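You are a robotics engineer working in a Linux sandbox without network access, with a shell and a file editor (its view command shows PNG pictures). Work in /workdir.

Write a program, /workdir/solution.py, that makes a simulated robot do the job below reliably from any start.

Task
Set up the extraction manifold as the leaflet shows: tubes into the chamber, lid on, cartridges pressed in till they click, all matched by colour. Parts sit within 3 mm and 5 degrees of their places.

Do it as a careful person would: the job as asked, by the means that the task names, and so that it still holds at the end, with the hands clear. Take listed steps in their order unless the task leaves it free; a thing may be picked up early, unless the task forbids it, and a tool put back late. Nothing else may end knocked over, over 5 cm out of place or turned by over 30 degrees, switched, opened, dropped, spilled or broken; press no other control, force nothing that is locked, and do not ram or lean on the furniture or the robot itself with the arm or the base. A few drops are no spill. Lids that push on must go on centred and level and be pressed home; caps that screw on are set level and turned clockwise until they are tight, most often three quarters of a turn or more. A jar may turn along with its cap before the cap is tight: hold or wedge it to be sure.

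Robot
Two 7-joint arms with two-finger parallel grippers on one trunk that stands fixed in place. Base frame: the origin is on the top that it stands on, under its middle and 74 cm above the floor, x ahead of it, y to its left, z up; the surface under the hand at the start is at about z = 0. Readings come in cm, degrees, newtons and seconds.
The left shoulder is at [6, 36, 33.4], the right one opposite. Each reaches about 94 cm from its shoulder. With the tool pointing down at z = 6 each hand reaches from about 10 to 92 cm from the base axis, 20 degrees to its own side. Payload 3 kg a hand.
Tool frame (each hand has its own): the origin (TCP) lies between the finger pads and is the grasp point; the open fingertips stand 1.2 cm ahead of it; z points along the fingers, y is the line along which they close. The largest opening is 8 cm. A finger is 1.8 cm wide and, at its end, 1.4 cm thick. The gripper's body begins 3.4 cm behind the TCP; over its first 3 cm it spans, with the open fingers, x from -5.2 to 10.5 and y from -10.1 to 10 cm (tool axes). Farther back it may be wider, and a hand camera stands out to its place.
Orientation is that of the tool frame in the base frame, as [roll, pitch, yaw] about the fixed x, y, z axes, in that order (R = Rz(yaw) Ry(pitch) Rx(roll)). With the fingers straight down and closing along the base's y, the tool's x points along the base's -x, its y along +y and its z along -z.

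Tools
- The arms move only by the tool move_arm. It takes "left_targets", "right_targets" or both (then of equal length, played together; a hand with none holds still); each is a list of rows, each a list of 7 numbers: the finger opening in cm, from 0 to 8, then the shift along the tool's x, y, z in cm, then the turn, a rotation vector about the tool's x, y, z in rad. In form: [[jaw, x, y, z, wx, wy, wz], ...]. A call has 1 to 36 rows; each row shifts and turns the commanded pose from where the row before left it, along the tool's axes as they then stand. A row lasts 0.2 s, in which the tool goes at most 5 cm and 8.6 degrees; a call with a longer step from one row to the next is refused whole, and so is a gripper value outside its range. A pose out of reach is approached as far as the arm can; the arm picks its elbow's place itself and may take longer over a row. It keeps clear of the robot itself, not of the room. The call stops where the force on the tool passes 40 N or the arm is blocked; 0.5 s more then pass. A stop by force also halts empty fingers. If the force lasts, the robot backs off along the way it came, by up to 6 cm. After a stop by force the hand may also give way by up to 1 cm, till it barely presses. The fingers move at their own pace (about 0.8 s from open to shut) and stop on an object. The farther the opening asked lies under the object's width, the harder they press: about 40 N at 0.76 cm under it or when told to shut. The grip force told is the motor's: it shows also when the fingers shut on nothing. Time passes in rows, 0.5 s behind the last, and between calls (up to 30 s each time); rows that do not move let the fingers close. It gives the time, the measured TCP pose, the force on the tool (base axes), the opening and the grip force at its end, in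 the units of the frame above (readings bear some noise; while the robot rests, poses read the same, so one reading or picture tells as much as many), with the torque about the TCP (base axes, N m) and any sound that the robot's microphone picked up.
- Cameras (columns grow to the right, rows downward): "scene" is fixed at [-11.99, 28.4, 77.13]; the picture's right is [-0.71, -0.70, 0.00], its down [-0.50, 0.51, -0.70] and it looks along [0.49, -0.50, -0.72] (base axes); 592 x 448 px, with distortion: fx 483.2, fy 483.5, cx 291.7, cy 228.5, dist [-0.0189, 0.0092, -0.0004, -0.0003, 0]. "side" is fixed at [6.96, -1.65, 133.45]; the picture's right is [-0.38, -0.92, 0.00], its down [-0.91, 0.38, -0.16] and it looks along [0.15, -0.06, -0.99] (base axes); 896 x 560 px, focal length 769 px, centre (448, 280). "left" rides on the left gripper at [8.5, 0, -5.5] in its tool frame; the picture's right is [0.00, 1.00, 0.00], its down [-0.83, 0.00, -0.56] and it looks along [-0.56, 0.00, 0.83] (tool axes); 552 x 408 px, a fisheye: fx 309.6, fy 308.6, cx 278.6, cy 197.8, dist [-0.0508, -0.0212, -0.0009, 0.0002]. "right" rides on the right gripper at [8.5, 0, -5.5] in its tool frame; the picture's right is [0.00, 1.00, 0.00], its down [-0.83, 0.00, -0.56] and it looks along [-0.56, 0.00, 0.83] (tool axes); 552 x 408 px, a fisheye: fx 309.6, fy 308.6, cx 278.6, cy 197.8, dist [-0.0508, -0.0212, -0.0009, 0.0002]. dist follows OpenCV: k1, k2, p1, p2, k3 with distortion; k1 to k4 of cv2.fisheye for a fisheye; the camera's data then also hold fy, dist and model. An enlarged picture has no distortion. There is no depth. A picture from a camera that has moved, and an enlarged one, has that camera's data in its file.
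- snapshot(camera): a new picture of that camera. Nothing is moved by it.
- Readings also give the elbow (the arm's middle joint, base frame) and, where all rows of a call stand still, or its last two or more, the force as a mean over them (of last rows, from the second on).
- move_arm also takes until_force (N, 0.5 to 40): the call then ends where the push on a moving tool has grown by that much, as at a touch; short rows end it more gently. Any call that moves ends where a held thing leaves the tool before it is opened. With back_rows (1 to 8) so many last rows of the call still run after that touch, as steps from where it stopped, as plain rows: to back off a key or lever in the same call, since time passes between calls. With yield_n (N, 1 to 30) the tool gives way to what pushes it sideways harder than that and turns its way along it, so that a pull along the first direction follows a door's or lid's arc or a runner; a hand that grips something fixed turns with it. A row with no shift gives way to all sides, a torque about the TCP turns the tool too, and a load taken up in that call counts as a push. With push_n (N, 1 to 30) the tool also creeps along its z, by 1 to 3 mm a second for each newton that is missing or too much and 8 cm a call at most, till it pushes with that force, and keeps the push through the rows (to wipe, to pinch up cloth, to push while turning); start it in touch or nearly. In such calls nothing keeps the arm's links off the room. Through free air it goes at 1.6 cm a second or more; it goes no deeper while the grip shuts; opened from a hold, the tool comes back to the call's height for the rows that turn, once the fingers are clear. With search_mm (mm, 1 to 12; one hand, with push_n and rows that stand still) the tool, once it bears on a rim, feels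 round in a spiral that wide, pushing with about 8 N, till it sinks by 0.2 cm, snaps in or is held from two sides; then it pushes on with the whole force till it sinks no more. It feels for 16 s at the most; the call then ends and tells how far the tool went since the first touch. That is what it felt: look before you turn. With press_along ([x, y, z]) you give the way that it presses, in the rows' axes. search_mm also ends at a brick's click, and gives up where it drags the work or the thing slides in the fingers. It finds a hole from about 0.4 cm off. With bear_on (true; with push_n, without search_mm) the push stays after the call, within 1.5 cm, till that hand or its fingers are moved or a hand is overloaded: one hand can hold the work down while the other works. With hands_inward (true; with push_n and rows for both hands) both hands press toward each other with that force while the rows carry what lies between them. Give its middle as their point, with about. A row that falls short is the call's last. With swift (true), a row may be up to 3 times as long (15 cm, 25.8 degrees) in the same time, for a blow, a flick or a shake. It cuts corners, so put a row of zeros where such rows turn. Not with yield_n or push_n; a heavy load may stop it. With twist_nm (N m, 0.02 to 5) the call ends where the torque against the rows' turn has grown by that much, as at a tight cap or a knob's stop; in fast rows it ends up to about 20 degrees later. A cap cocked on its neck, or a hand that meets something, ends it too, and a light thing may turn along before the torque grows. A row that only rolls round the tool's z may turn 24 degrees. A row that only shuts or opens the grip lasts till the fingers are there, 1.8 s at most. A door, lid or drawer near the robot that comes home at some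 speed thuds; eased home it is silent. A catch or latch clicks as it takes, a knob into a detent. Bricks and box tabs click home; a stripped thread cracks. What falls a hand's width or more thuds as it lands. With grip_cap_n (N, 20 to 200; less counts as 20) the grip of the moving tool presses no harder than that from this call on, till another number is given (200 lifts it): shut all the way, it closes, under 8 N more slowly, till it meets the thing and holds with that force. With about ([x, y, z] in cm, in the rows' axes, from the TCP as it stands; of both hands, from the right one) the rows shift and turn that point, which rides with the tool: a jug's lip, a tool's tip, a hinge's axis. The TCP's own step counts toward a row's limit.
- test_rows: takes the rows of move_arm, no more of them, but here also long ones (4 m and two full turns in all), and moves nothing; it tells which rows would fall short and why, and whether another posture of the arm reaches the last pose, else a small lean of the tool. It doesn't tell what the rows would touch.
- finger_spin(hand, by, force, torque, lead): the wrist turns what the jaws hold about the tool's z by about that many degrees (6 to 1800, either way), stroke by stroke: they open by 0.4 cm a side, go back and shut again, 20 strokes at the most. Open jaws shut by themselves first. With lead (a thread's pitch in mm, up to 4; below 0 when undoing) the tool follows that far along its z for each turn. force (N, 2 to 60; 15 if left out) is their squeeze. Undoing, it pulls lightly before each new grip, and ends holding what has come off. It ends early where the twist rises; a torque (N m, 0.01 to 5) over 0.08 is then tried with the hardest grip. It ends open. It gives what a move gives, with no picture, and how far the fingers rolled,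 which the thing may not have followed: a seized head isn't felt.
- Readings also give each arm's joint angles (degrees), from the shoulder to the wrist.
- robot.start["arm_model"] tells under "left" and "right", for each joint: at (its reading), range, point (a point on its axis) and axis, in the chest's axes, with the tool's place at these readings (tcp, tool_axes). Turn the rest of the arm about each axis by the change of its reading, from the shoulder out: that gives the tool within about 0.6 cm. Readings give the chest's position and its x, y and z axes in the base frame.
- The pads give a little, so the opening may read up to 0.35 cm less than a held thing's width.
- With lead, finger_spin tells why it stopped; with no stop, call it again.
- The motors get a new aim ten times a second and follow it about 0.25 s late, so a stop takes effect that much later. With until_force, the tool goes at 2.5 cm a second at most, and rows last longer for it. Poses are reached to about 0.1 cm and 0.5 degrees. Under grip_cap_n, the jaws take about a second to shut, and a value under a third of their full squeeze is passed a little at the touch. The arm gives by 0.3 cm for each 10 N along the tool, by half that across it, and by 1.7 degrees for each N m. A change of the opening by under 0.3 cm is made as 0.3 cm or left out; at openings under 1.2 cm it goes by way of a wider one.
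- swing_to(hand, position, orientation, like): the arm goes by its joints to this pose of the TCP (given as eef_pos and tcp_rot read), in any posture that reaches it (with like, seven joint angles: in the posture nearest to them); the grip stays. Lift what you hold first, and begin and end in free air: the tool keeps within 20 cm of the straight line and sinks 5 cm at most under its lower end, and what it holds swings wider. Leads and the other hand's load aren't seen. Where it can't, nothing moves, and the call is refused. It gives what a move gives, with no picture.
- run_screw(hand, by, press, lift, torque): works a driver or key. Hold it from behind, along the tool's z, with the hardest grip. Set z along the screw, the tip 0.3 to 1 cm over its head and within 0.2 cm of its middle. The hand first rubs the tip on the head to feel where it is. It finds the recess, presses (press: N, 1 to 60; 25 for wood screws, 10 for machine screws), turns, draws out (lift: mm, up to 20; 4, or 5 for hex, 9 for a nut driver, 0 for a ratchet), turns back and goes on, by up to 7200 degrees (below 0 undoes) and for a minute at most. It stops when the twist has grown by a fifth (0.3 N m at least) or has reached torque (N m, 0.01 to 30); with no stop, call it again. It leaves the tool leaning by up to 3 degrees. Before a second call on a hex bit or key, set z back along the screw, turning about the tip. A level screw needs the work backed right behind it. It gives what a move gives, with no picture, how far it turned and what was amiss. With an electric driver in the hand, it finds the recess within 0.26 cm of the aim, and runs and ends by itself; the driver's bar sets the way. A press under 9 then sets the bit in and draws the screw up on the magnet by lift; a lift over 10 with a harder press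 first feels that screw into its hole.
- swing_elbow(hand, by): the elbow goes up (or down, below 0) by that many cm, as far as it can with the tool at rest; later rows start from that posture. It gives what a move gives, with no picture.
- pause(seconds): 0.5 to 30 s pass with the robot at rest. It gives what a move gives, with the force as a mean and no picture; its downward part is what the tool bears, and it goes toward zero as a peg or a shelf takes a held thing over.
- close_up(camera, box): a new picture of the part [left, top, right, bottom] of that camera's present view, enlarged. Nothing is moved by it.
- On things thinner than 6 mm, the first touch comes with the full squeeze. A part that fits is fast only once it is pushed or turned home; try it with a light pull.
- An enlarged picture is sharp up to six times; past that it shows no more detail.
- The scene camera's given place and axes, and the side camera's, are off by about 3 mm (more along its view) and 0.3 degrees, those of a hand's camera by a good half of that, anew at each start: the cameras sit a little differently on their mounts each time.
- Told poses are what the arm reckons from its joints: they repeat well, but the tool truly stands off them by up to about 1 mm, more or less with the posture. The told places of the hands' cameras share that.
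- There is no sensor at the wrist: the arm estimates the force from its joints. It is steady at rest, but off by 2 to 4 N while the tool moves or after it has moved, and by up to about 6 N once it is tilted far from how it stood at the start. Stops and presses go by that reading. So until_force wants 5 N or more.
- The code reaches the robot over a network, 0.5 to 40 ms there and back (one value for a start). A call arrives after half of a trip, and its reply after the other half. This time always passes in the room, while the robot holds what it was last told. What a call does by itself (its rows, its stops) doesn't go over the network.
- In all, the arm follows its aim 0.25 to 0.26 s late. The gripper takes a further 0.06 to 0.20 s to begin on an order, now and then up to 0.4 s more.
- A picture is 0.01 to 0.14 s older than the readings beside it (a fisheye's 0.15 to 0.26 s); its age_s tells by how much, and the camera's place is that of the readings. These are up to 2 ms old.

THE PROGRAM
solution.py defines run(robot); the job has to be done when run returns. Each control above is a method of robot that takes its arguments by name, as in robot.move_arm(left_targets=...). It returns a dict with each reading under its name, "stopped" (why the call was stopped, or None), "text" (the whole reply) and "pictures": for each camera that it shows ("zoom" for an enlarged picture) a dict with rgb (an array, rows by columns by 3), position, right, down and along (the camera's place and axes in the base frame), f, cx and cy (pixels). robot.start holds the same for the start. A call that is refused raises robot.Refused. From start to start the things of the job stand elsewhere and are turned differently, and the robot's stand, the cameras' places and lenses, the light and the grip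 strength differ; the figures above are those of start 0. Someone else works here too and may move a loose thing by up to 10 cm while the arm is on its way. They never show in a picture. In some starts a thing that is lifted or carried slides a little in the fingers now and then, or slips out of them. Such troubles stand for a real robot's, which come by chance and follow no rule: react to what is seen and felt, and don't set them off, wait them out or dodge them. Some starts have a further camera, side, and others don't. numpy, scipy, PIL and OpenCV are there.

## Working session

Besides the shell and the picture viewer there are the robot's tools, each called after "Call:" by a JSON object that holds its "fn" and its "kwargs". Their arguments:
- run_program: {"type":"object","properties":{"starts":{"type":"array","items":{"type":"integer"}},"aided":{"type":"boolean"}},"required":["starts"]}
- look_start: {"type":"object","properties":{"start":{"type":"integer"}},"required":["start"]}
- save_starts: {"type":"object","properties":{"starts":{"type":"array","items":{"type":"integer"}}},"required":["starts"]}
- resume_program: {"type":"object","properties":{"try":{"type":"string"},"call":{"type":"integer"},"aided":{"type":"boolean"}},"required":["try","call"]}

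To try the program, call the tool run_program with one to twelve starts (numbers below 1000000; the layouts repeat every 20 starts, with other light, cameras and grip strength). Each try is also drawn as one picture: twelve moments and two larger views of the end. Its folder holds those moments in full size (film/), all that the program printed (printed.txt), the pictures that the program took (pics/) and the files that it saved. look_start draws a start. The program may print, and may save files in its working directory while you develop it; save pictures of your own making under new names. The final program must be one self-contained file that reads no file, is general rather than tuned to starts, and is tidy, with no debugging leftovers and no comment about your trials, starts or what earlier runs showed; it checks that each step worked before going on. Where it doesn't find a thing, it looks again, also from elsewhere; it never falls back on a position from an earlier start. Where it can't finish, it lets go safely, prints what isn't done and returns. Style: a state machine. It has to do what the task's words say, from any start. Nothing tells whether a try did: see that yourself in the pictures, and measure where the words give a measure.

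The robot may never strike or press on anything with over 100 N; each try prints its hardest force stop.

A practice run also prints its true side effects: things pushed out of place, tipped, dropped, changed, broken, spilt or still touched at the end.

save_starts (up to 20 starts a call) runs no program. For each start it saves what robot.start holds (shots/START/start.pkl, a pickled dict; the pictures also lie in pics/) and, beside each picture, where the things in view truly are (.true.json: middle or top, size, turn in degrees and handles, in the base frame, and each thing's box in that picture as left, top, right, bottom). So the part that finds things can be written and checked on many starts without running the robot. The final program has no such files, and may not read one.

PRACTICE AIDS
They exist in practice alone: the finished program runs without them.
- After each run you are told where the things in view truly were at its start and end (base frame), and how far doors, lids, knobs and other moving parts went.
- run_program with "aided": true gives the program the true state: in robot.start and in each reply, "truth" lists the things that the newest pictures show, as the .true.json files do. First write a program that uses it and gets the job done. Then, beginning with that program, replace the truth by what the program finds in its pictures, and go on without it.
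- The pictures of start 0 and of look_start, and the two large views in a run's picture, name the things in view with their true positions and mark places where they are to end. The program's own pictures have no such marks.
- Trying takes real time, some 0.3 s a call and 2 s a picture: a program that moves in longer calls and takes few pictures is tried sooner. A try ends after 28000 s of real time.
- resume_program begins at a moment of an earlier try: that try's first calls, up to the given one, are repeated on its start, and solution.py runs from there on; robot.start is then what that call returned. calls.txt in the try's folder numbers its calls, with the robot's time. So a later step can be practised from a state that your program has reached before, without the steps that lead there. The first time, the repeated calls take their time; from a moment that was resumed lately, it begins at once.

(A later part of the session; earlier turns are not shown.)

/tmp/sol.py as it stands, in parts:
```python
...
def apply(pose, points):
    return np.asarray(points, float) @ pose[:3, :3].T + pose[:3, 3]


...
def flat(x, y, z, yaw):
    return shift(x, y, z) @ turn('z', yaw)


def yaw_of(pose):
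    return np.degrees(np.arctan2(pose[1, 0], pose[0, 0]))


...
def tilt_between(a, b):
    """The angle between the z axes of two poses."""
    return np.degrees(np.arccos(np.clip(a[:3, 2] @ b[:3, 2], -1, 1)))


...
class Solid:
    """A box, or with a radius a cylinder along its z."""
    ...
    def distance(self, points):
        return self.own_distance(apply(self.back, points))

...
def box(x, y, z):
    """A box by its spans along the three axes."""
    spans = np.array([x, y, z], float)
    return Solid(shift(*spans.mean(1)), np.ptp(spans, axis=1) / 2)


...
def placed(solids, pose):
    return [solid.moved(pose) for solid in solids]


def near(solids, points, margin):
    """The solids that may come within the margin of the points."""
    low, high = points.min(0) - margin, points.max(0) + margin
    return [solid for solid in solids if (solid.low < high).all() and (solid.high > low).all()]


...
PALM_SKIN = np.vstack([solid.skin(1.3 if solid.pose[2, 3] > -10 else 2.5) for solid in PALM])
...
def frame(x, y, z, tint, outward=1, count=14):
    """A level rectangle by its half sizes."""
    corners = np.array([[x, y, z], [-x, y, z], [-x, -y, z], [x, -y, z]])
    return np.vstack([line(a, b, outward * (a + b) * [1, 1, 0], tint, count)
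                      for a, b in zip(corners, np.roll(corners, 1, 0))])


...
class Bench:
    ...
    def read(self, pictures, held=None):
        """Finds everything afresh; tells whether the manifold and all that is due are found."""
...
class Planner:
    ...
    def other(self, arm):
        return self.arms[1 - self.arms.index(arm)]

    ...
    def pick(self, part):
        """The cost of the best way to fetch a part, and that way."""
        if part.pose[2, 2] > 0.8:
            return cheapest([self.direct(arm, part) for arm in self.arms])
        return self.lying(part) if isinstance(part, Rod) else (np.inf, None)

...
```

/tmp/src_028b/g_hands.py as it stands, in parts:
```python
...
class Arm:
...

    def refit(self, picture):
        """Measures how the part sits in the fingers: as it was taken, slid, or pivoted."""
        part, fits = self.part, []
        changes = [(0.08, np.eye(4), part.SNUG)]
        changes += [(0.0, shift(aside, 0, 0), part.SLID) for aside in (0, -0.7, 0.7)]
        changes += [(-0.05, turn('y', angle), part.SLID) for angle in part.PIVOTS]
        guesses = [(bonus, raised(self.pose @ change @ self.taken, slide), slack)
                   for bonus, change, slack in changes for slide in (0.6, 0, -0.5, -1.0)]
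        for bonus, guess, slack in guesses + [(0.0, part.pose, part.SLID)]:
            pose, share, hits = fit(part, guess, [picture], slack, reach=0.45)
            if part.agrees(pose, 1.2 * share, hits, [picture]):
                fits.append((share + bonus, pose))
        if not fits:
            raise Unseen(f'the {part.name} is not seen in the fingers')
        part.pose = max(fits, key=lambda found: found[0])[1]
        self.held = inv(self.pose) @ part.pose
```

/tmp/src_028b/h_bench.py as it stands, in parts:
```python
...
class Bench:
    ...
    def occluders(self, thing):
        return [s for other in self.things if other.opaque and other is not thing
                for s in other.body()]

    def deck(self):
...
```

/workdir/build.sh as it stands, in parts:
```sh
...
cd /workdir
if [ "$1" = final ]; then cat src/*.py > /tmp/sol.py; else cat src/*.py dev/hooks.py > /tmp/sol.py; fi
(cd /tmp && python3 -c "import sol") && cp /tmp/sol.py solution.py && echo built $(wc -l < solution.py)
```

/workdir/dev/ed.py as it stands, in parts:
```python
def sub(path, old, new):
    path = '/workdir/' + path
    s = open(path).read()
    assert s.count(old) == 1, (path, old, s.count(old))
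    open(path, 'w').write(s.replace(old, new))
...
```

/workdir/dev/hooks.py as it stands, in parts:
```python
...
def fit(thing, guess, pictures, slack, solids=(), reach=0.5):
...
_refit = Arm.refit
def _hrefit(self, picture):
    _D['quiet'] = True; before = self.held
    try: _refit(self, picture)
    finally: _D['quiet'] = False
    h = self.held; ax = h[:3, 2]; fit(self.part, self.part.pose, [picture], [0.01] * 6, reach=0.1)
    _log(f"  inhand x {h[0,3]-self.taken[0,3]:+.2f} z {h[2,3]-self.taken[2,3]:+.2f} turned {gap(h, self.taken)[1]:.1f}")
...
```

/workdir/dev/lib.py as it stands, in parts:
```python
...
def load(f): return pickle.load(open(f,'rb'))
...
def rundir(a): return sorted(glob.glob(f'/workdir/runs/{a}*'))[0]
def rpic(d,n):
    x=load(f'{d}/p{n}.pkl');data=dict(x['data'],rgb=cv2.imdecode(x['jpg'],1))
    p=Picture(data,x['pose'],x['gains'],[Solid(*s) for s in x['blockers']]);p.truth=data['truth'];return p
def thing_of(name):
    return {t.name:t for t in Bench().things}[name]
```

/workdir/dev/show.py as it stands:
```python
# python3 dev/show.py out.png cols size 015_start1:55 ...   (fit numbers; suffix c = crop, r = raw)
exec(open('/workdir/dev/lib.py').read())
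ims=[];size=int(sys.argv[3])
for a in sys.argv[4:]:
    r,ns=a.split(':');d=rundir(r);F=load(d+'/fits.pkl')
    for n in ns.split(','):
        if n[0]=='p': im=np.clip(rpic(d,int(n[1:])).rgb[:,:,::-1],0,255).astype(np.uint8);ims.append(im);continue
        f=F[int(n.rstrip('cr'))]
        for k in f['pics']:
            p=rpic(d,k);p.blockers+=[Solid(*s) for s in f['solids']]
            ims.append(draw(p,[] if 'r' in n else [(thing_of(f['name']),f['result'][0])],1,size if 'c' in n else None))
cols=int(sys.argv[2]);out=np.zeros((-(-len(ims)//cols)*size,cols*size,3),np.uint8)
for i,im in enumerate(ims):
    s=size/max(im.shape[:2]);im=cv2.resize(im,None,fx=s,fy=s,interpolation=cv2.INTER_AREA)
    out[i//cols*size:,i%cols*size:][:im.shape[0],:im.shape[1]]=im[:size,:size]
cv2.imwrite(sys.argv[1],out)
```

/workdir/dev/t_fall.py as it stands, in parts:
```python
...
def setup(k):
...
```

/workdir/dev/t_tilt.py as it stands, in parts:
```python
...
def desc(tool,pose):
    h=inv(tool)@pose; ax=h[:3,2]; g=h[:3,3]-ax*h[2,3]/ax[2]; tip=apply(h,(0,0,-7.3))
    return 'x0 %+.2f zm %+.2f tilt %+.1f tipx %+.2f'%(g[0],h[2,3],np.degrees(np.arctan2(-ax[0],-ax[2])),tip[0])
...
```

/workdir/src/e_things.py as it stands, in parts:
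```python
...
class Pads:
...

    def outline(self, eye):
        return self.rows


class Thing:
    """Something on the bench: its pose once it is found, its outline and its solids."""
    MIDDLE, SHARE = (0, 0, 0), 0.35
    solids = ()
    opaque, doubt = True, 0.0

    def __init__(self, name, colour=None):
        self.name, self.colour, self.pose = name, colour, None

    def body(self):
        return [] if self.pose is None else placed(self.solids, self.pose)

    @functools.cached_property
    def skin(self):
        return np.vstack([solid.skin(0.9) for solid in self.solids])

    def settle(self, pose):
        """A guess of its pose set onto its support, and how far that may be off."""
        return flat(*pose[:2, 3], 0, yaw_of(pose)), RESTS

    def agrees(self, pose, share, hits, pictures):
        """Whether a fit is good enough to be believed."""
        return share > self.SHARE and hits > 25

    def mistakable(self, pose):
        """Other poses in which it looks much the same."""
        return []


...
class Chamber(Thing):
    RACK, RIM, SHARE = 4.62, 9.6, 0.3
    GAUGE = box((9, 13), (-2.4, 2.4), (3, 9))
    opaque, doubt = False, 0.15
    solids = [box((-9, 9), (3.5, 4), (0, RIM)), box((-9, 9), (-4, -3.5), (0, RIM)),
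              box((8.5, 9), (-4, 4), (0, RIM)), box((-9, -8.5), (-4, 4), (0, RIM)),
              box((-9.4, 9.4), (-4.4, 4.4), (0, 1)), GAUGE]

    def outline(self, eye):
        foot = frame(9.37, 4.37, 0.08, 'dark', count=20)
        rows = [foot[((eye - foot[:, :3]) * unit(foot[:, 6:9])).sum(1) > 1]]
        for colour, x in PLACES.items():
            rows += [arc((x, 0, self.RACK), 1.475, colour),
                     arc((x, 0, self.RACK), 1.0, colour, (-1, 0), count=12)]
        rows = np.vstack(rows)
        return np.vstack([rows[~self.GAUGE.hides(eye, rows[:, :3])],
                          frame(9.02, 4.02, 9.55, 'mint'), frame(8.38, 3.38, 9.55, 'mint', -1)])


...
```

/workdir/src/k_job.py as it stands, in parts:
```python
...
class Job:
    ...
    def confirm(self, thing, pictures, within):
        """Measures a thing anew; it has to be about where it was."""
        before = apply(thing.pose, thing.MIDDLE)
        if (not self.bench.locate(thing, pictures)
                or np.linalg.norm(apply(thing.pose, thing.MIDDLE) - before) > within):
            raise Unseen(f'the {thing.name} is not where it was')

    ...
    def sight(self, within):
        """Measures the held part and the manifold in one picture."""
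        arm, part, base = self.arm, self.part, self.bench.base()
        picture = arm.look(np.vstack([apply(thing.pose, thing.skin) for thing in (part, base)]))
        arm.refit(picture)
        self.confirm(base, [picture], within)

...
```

View /tmp/a.png

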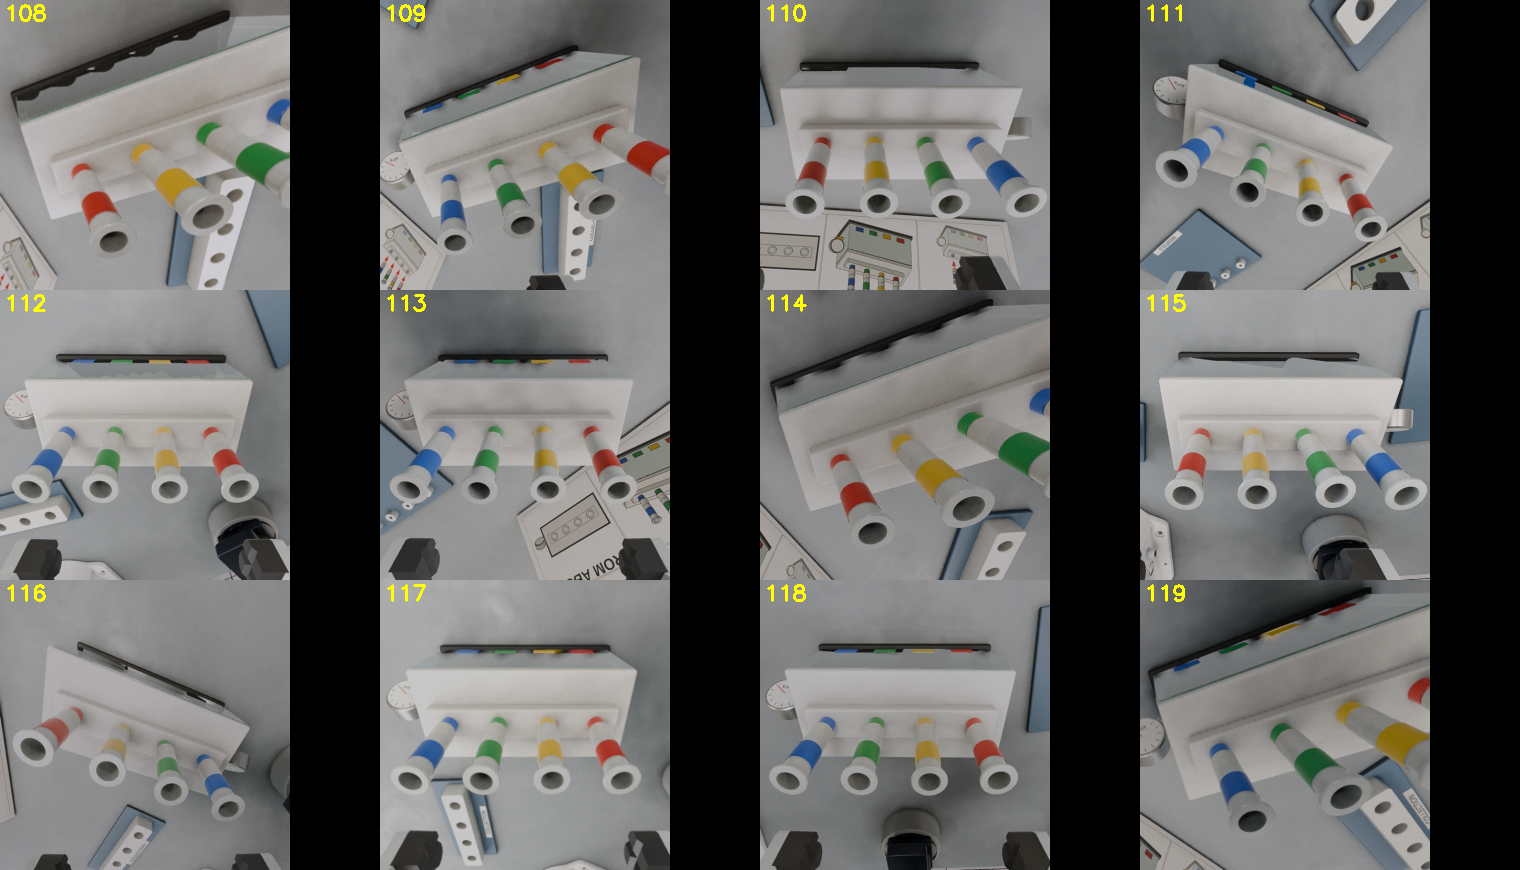

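```bash
cd /workdir && export OMP_NUM_THREADS=1 && cat > dev/taps.py <<'EOF'
import sys,re,glob,itertools,collections,numpy as np
SW=sorted(itertools.product(range(-4,5),(-1,0,1)),key=lambda a:np.hypot(a[0]/1.8,a[1]))
C=collections.defaultdict(list)
for d in sorted(sum([glob.glob(f'/workdir/runs/{a}*') for a in sys.argv[1:]],[])):
    L=open(d+'/log.txt').read().split('\n'); H=[i for i,l in enumerate(L) if l.startswith('==')]+[len(L)]
    for a,b in zip(H,H[1:]):
        if L[a].startswith('== FEEL'):
            t=[l for l in L[a:b] if "'until_force': 10" in l]; hs=[float(L[i+1].split()[1]) for i in range(a,b) if "'until_force': 10" in L[i]]
            col=L[a].split()[2]; ok=hs[-1]>0.15 and hs[0]-hs[-1]>0.15
            C[col].append(f"{d.split('start')[1]}{t[0].split()[2]}:{SW[len(t)-2] if len(t)>1 else ''}{'' if ok else 'X'}".replace(' ','') if len(t)>2 or not ok else '.')
for c,v in C.items(): print(c,len(v),'first',v.count('.'),*[x for x in v if x!='.'])
print(SW)
EOF
python3 dev/taps.py 025 026 028 030; awk '/== ALIGN red tube/{f=1} f{print} /== LET_GO red tube/{exit}' runs/030_start118/log.txt | grep -v -E "POSTURE" | cut -c1-160; sed -n 715,745p runs/030_start115/log.txt | grep -E "green|TROUBLE|chamber|leaflet| lid"; grep -n "     green cartridge" runs/030_start115/log.txt
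```

```text
== ALIGN red tube #153 real 356
   #154 t243 r  n15  [25.53 -7.17 18.61] F [-0.5, 0.3, -0.1] w 1.5 q[60,-20,-4,164,-2,35,-28]  
  fit34 red tube p[156] share 0.84 hits 44 moved 0.00/0.0 [25.51 -7.20 19.04|z 0.006 0.000 1.00|yaw 86.5] 
  inhand x +0.03 z -0.00 turned 0.3
  fit35 chamber p[156] share 0.84 hits 119 moved 0.05/0.2 [26.00 -1.22 -0.02|z -0.000 0.000 1.00|yaw 86.3] 
   #158 t247 r  n13 {'until_force': 9} [25.67 -7.1  12.75] F [-1.2, -0.6, -0.6] w 1.5   
  fit36 red tube p[160] share 0.82 hits 42 moved 0.00/0.0 [25.66 -7.14 13.20|z -0.003 0.038 1.00|yaw 86.0] 
  inhand x +0.01 z -0.02 turned 2.5
  fit37 chamber p[160] share 0.57 hits 80 moved 0.05/0.0 [26.00 -1.18 -0.03|z 0.000 -0.000 1.00|yaw 86.3] 
   #161 t250 r  n2 {'until_force': 9} [25.65 -7.2  12.65] F [-0.8, 0.1, -1.7] w 1.5   
  fit38 red tube p[163] share 0.81 hits 41 moved 0.00/0.0 [25.64 -7.25 13.10|z -0.003 -0.009 1.00|yaw 86.5] 
  inhand x +0.02 z -0.02 turned 1.8
  fit39 chamber p[163] share 0.58 hits 83 moved 0.03/0.1 [26.02 -1.18 -0.03|z 0.000 -0.001 1.00|yaw 86.3] 
== LOWER red tube #163 real 375
  height 4.58
   #164 t253 r  n28 {'until_force': 6} [25.61 -7.15 11.5 ] F [-0.3, -0.4, -1.2] w 1.5  stopped in row 7 (right hand): the force on the tool changed by as much a
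  height 3.42
== LIFT_OFF red tube #164 real 378
  height 3.42
   #165 t254 r  n2  [25.6  -7.15 12.49] F [0.7, 0.8, -1.0] w 1.5   
== ALIGN red tube #165 real 379
   #166 t255 r  n5  [25.58 -7.17 18.75] F [-0.6, -0.5, -0.4] w 1.5   
   #167 t256 r  n1  [25.66 -7.16 18.66] F [-0.6, -0.4, -0.8] w 1.5   
  fit40 red tube p[169] share 0.82 hits 42 moved 0.00/0.0 [25.66 -7.21 19.13|z 0.008 0.007 1.00|yaw 86.5] 
  inhand x +0.03 z -0.03 turned 2.6
  fit41 chamber p[169] share 0.82 hits 117 moved 0.04/0.1 [25.98 -1.20 0.00|z -0.000 -0.000 1.00|yaw 86.4] 
   #171 t261 r  n13 {'until_force': 9} [25.7  -7.07 12.7 ] F [-0.6, -0.7, -0.8] w 1.5   
  fit42 red tube p[173] share 0.78 hits 40 moved 0.00/0.0 [25.68 -7.13 13.16|z -0.003 0.003 1.00|yaw 86.0] 
  inhand x +0.02 z -0.03 turned 2.6
  fit43 chamber p[173] share 0.59 hits 83 moved 0.03/0.0 [25.99 -1.17 -0.01|z 0.000 -0.000 1.00|yaw 86.4] 
== LOWER red tube #173 real 391
  height 4.62
   #174 t264 r  n28 {'until_force': 6} [25.66 -7.08 11.57] F [-1.1, 0.6, -0.2] w 1.5  stopped in row 7 (right hand): the force on the tool changed by as much as
  height 3.48
== LIFT_OFF red tube #174 real 394
  height 3.48
   #175 t265 r  n2  [25.67 -7.08 12.56] F [-1.1, -1.0, -2.9] w 1.5   
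== ALIGN red tube #175 real 395
   #176 t266 r  n5  [25.66 -7.13 18.69] F [-0.1, -1.5, -1.1] w 1.5   
   #177 t267 r  n1  [25.56 -7.09 18.68] F [-0.1, -0.6, -0.6] w 1.5   
  fit44 red tube p[179] share 0.82 hits 42 moved 0.00/0.0 [25.54 -7.19 19.11|z -0.003 -0.046 1.00|yaw 86.5] 
  inhand x +0.05 z -0.02 turned 0.2
  fit45 chamber p[179] share 0.84 hits 124 moved 0.07/0.0 [26.02 -1.23 -0.02|z -0.000 -0.001 1.00|yaw 86.4] 
   #181 t271 r  n13 {'until_force': 9} [25.68 -7.11 12.66] F [-0.4, -0.5, -0.7] w 1.5   
  fit46 red tube p[183] share 0.86 hits 44 moved 0.00/0.0 [25.67 -7.15 13.06|z -0.003 0.040 1.00|yaw 86.5] 
  inhand x +0.01 z -0.01 turned 2.3
  fit47 chamber p[183] share 0.57 hits 80 moved 0.05/0.0 [25.99 -1.23 -0.04|z -0.000 0.000 1.00|yaw 86.3] 
   #184 t274 r  n2 {'until_force': 9} [25.63 -7.16 12.7 ] F [-0.2, 0.6, -0.5] w 1.5   
  fit48 red tube p[186] share 0.83 hits 42 moved 0.00/0.0 [25.62 -7.21 13.11|z 0.002 -0.000 1.00|yaw 86.5] 
  inhand x +0.00 z +0.00 turned 2.4
  fit49 chamber p[186] share 0.59 hits 84 moved 0.03/0.1 [25.98 -1.21 -0.01|z -0.000 -0.000 1.00|yaw 86.4] 
== LOWER red tube #186 real 411
  height 4.57
   #187 t278 r  n28 {'until_force': 6} [25.65 -7.18 11.03] F [-0.8, -0.8, -1.1] w 1.5  stopped in row 11 (right hand): the force on the tool changed by as much 
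  height 2.91
  height 2.91
  height 2.91
   #188 t285 r  n36 {'until_force': 12} [25.61 -7.1   8.1 ] F [-0.2, -1.1, 0.2] w 1.5  stopped in row 34 (right hand): the force on the tool changed by as much 
  height -0.02
== LET_GO red tube #188 real 429
  fit121 lid p[481, 484] share 0.92 hits 151 moved 0.08/0.1 [25.05 9.77 8.93|z 0.000 -0.001 1.00|yaw -96.7] 
!! TROUBLE choose the green cartridge cannot be reached
== RECOVER green cartridge #484 real 1264
== SURVEY green cartridge #487 real 1270
     chamber [25.03 9.70 0.00|z 0.000 0.000 1.00|yaw -96.8]
     leaflet [39.12 3.42 0.00|z 0.000 0.000 1.00|yaw 5.0]
35:     green cartridge [29.51 -13.21 8.23|z -0.007 -0.004 1.00|yaw -0.0]
438:     green cartridge [25.92 -4.30 1.33|z -0.080 0.996 0.04|yaw 92.9]
751:     green cartridge [25.95 -4.35 1.54|z -0.055 0.998 0.03|yaw 98.6]Traceback (most recent call last):
  File "/workdir/dev/taps.py", line 8, in <module>
    t=[l for l in L[a:b] if "'until_force': 10" in l]; hs=[float(L[i+1].split()[1]) for i in range(a,b) if "'until_force': 10" in L[i]]
                                                           ~~~~~^^^^^^^^^^^^^^^^^^^
ValueError: could not convert string to float: 't415'
```

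```bash
cd /workdir && export OMP_NUM_THREADS=1 && python3 - <<'EOF'
s=open('dev/taps.py').read()
s=s.replace("""hs=[float(L[i+1].split()[1]) for i in range(a,b) if "'until_force': 10" in L[i]]""","""hs=[float(next(l for l in L[i:] if l.startswith('  height')).split()[1]) for i in range(a,b) if "'until_force': 10" in L[i]]""")
open('dev/taps.py','w').write(s)
EOF
python3 dev/taps.py 025 026 028 030; python3 dev/show.py /tmp/a.png 4 390 030_start118:36c,42c,46c,48c; grep -n "fit.*yellow cartridge" runs/030_start108/log.txt | cut -c1-150 | head -14
```

```text
blue 34 first 23 11l:(-2,-1)X 16l:(-1,0) 28l:(-1,0) 46l:(-2,0) 100l:(-1,0) 104l:(1,0) 106l:(-1,0) 109l:(-2,0)X 113l:(2,0) 115l:(-1,-1) 118r:(-3,0)
green 32 first 21 3r:(2,-1) 15l:(-2,0) 16l:(-3,0)X 16l:(1,0) 28l:(2,0) 52l:(-1,0) 105r:(1,0) 106r:(1,0) 111l:(-1,0) 112l:(-1,0) 113l:(-1,0)
yellow 36 first 19 11l:(-1,1) 13l:(-2,-1) 14l:(-1,0) 3l:(-1,0) 15r:(1,0) 17l:(-1,0) 100l:(-2,1)X 100l:(-1,0) 101l:(-1,-1) 108l:(-2,0)X 108l:(3,0)X 111l:(2,0) 113l:(0,-1) 115r:(-3,-1)X 116l:(-1,-1) 118l:(2,0) 119l:(1,0)
red 31 first 17 3l:(-1,0) 30l:(-1,0) 52r:(1,0) 100l:(-1,0) 103r:(-1,0) 105r:(-1,0) 109l:(2,0) 110l:(-2,0) 112r:(1,0) 113l:(2,0) 114l:(-1,0) 116l:(1,0) 117r:(0,-1) 119r:(-1,0)
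[(0, 0), (-1, 0), (1, 0), (0, -1), (0, 1), (-2, 0), (2, 0), (-1, -1), (-1, 1), (1, -1), (1, 1), (-2, -1), (-2, 1), (2, -1), (2, 1), (-3, 0), (3, 0), (-3, -1), (-3, 1), (3, -1), (3, 1), (-4, 0), (4, 0), (-4, -1), (-4, 1), (4, -1), (4, 1)]
341:  fit58 yellow cartridge p[247, 250] share 0.89 hits 161 moved 0.14/1.2 [35.03 -22.23 8.35|z 0.003 0.002 1.00|yaw 0.0] 
347:  fit59 yellow cartridge p[255] share 0.91 hits 76 moved 0.07/0.0 [35.05 -22.27 8.40|z 0.003 0.001 1.00|yaw 0.0] 
348:  fit60 yellow cartridge p[247, 250, 255] share 0.89 hits 235 moved 0.05/0.0 [35.04 -22.24 8.37|z 0.003 0.001 1.00|yaw 0.0] 
358:  fit61 yellow cartridge p[264] share 0.75 hits 59 moved 0.00/0.0 [35.84 2.64 28.30|z -0.012 -0.016 1.00|yaw 56.9] 
362:  fit63 yellow cartridge p[268] share 0.80 hits 63 moved 0.00/0.0 [35.80 2.68 20.43|z -0.001 0.005 1.00|yaw 57.8] 
397:  fit65 yellow cartridge p[285] share 0.81 hits 62 moved 0.00/0.0 [35.64 2.44 19.06|z -0.093 -0.139 0.99|yaw 57.8] 
407:  fit67 yellow cartridge p[290] share 0.65 hits 51 moved 0.00/0.0 [35.95 2.78 28.20|z 0.034 0.048 1.00|yaw 57.2] 
411:  fit69 yellow cartridge p[294] share 0.75 hits 57 moved 0.00/0.0 [35.71 2.58 20.38|z -0.007 -0.003 1.00|yaw 57.6] 
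490:  fit71 yellow cartridge p[333] share 0.76 hits 58 moved 0.00/0.0 [35.75 2.66 19.02|z 0.054 0.084 0.99|yaw 57.7] 
500:  fit73 yellow cartridge p[338] share 0.71 hits 54 moved 0.00/0.0 [35.90 2.60 28.31|z 0.004 0.006 1.00|yaw 57.7] 
504:  fit75 yellow cartridge p[342] share 0.82 hits 63 moved 0.00/0.0 [35.80 2.69 20.48|z -0.004 0.003 1.00|yaw 57.7] 
518:  fit77 yellow cartridge p[348] share 0.80 hits 61 moved 0.00/0.0 [35.79 2.67 19.63|z -0.017 -0.014 1.00|yaw 57.7] 
535:  fit80 yellow cartridge p[355, 358] share 0.77 hits 146 moved 0.10/1.3 [35.76 2.56 19.07|z -0.011 -0.022 1.00|yaw 162.6] 
```

View /tmp/a.png

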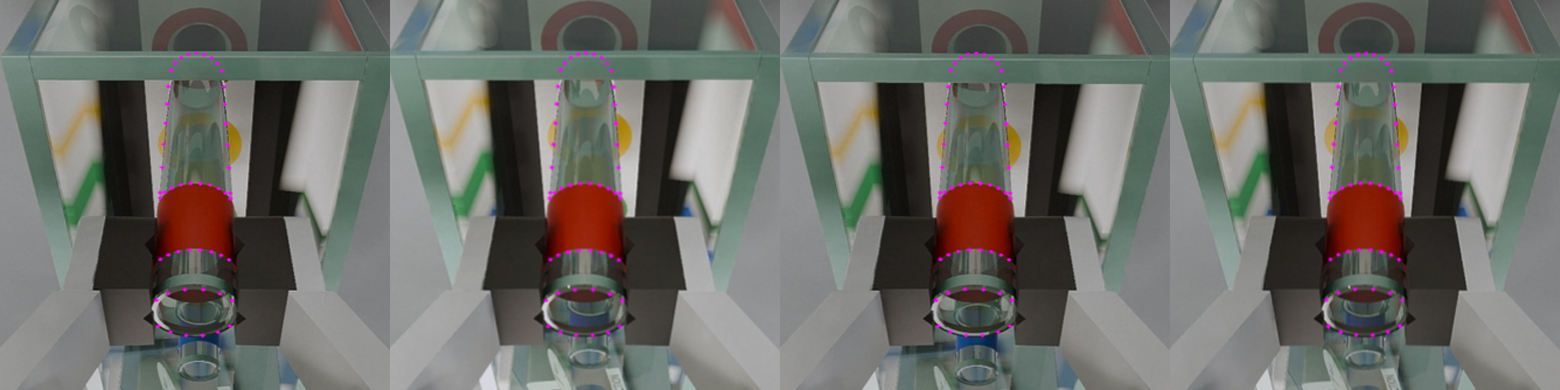

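```bash
cd /workdir && export OMP_NUM_THREADS=1 OPENBLAS_NUM_THREADS=1 && cat > /tmp/e.py <<'EOF'
exec(open('/workdir/dev/ed.py').read())
sub('src/e_things.py', '''    opaque, doubt = True, 0.0
''', '''    doubt = 0.0  # how much better than usual a fit has to be to show that it has not moved
''')
sub('src/e_things.py', '''    @functools.cached_property
    def skin(self):
''', '''    def screens(self):
        """Those of its solids that cannot be seen through."""
        return self.body()

    @functools.cached_property
    def skin(self):
''')
sub('src/e_things.py', '''    opaque, doubt = False, 0.15
''', '''    BRIM = ([box((-9.1, 9.1), (y - 0.4, y + 0.4), (9.3, RIM)) for y in (-3.7, 3.7)]
            + [box((x - 0.4, x + 0.4), (-4.1, 4.1), (9.3, RIM)) for x in (-8.7, 8.7)])
    doubt = 0.15
'''.replace('(9.3, RIM)', '(9.3, 9.6)'))
sub('src/e_things.py', '''    def outline(self, eye):
        foot = frame(9.37''', '''    def screens(self):
        return [] if self.pose is None else placed(self.BRIM, self.pose)

    def outline(self, eye):
        foot = frame(9.37''')
sub('src/h_bench.py', '''        return [s for other in self.things if other.opaque and other is not thing
                for s in other.body()]
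''', '''        return [solid for other in self.things if other is not thing for solid in other.screens()]
''')
sub('src/g_hands.py', '''    def refit(self, picture):
''', '''    def refit(self, picture, screens=()):
''')
sub('src/g_hands.py', '''fit(part, guess, [picture], slack, reach=0.45)''', '''fit(part, guess, [picture], slack, screens, 0.45)''')
sub('src/k_job.py', '''        arm.refit(picture)
        self.confirm(base''', '''        arm.refit(picture, self.bench.chamber.screens())
        self.confirm(base''')
sub('dev/hooks.py', 'def _hrefit(self, picture):', 'def _hrefit(self, picture, screens=()):')
sub('dev/hooks.py', 'try: _refit(self, picture)', 'try: _refit(self, picture, screens)')
sub('dev/hooks.py', 'fit(self.part, self.part.pose, [picture], [0.01] * 6, reach=0.1)', 'fit(self.part, self.part.pose, [picture], [0.01] * 6, screens, reach=0.1)')
EOF
python3 /tmp/e.py; cat > /tmp/t.py <<'EOF'
exec(open('/workdir/dev/lib.py').read())
from multiprocessing import Pool
def one(d):
    F=load(d+'/fits.pkl'); ch=Chamber('chamber'); out=[]
    for i,f in enumerate(F):
        if f['name']=='chamber' and f['result'][1]>.3: ch.pose=f['result'][0]
        if ch.pose is None or not(f['name'].endswith('tube') and f['state'] in('align','check') or f['name']=='lid' and f['state']=='fetch'): continue
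        th=thing_of(f['name']); P=[rpic(d,k) for k in f['pics']]; S=[Solid(*s) for s in f['solids']]
        g,sl,re=f['guess'],f['slack'],f['reach']
        if f['state']=='align': 
            g=f['result'][0].copy(); g[:3,:3]=flat(0,0,0,yaw_of(g))[:3,:3]; sl=th.SNUG; re=.45; S=[]
        a=fit(th,g,P,sl,S,re); b=fit(th,g,P,sl,S+ch.screens(),re)
        out.append((f['state'],a[1],b[1],a[2],b[2],tilt_between(a[0],np.eye(4)),tilt_between(b[0],np.eye(4)),d[-3:],i))
    return out
R=sum(Pool(2).map(one,sorted(glob.glob('/workdir/runs/030*')+glob.glob('/workdir/runs/028*'))+[rundir('027_start8')],1),[])
for st in('align','check','fetch'):
    A=np.array([r[1:7] for r in R if r[0]==st]); print(st,len(A),'min',A.min(0),'mean',A.mean(0),'max',A.max(0),'p95',np.percentile(A,95,axis=0))
for r in R:
    if r[0]=='align' and max(r[5:7])>1.5: print(r[-2:],np.array(r[1:7]))
EOF
python3 /tmp/t.py
```

```text
align 192 min [ 0.624  0.624 32.18  32.18   0.022  0.022] mean [ 0.792  0.812 40.793 39.992  0.676  0.647] max [ 0.922  0.922 49.748 49.748  3.188  2.657] p95 [ 0.885  0.891 45.778 45.778  2.139  1.644]
check 84 min [ 0.489  0.54  71.353 65.537  0.203  0.081] mean [ 0.628  0.691 91.635 83.088  0.908  0.778] max [  0.711   0.794 103.852  96.138   1.971   2.43 ] p95 [  0.691   0.766 100.886  92.939   1.589   1.456]
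fetch 49 min [ 0.382  0.82  50.367 26.25   0.017  0.017] mean [  0.87    0.932 220.781 218.059   2.456   2.463] max [  0.986   0.986 386.935 386.935  16.889  16.978] p95 [  0.978   0.978 378.891 378.891  16.85   16.901]
('100', 25) [ 0.791  0.85  40.34  33.987  2.17   1.223]
('100', 36) [ 0.718  0.852 37.322 36.647  2.473  1.077]
('100', 38) [ 0.762  0.871 39.601 37.435  0.094  2.032]
('100', 40) [ 0.74   0.813 39.21  34.941  2.636  2.192]
('102', 18) [ 0.774  0.774 41.04  41.04   2.657  2.657]
('102', 29) [ 0.695  0.835 35.459 35.081  1.943  0.284]
('102', 31) [ 0.689  0.774 35.135 32.498  0.255  1.555]
('104', 7) [ 0.761  0.852 38.827 37.495  0.496  2.202]
('107', 36) [ 0.751  0.802 39.076 35.266  2.765  1.676]
('108', 34) [ 0.682  0.748 36.147 32.916  1.507  1.45 ]
('109', 18) [ 0.827  0.827 44.654 44.654  1.753  1.753]
('110', 39) [ 0.804  0.839 41.005 36.09   3.188  0.82 ]
('110', 41) [ 0.753  0.845 38.421 36.338  0.449  2.026]
('110', 43) [ 0.77   0.844 40.04  36.293  0.147  1.533]
('112', 16) [ 0.624  0.624 32.457 32.457  1.661  1.661]
('112', 36) [ 0.817  0.856 41.661 35.956  2.723  0.81 ]
('112', 38) [ 0.793  0.846 40.418 35.549  2.169  1.958]
('112', 40) [ 0.754  0.833 38.472 34.971  2.004  0.174]
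('113', 34) [ 0.708  0.833 36.087 34.976  2.327  1.283]
('115', 20) [ 0.695  0.797 36.134 33.475  1.992  0.305]
('115', 22) [ 0.683  0.824 34.852 34.59   1.252  2.234]
('116', 16) [ 0.816  0.816 43.239 43.239  1.629  1.629]
('118', 36) [ 0.817  0.878 41.661 36.895  2.114  0.651]
('118', 46) [ 0.844  0.89  43.029 35.59   2.241  1.279]
```

```bash
cd /workdir && export OMP_NUM_THREADS=1 OPENBLAS_NUM_THREADS=1 && cat runs/02[56]*/log.txt | awk '/^== /{st=$2} st=="ALIGN" && /fit.*tube/{split($NF,a,"/"); c[a[2]]++; e[int(a[1]+0.5)]++} END{for(k in c)print "true",k,c[k]; for(k in e) print "est",k,e[k]}' | sort; cat > /tmp/t.py <<'EOF'
import sys;sys.path.insert(0,'/workdir/dev')
import t_fall,lib
from t_fall import *
G=lib.__dict__
def one(a):
    k,slack=a
    def crowding(skins, poses, solids):
        rooms = {}
        for skin, pose in itertools.product(skins, poses):
            points = apply(pose, skin); s=slack if skin is PALM_SKIN else slack/3
            for solid in near(solids, points, 1.0):
                rooms[solid] = min(rooms.get(solid, 1.0), solid.distance(points).min()+s)
                if rooms[solid] < 0.05: return np.inf
        return sum(0.4 / room - 0.4 for room in rooms.values())
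    G['crowding']=crowding
    b,P,rod,c,T=setup(k); c,p=P.pick(rod); return f'{k}:{desc(p)}' if p else ''
from multiprocessing import Pool
for slack in(.4,.8): print(slack,*Pool(2).map(one,[(k,slack) for k in(13,18,25,34,44,56,72,82,76,85,108)],1))
EOF
python3 /tmp/t.py
```

```text
est 0 49
est 1 64
est 2 15
est 3 3
est 4 1
est 5 2
true 0 29
true 1 88
true 2 8
true 3 7
true 4 1
true 6 1
0.4 13:r105/d6.1/b0.77/o2.8/r17  25:l90/d4.8/b0.80/o2.3/r10   56:l135/d3.6/b0.80/o8.0/r10/REGRIP 72:l-18/d3.6/b0.80/o8.0/r30/REGRIP 82:r135/d3.6/b0.80/o8.0/r30/REGRIP   108:r-18/d3.6/b0.80/o8.0/r20/REGRIP
0.8 13:r105/d5.6/b0.63/o2.8/r17  25:l-90/d4.8/b0.80/o2.8/r10 34:r-18/d3.6/b0.65/o8.0/r2/REGRIP 44:r90/d5.9/b0.80/o2.3/r10 56:l135/d3.6/b0.65/o8.0/r10/REGRIP 72:l-18/d3.6/b0.65/o8.0/r30/REGRIP 82:r135/d3.6/b0.80/o8.0/r20/REGRIP 76:r90/d4.2/b0.80/o2.8/r10 85:l135/d3.6/b0.65/o8.0/r2/REGRIP 108:r-18/d3.6/b0.80/o8.0/r20/REGRIP
```

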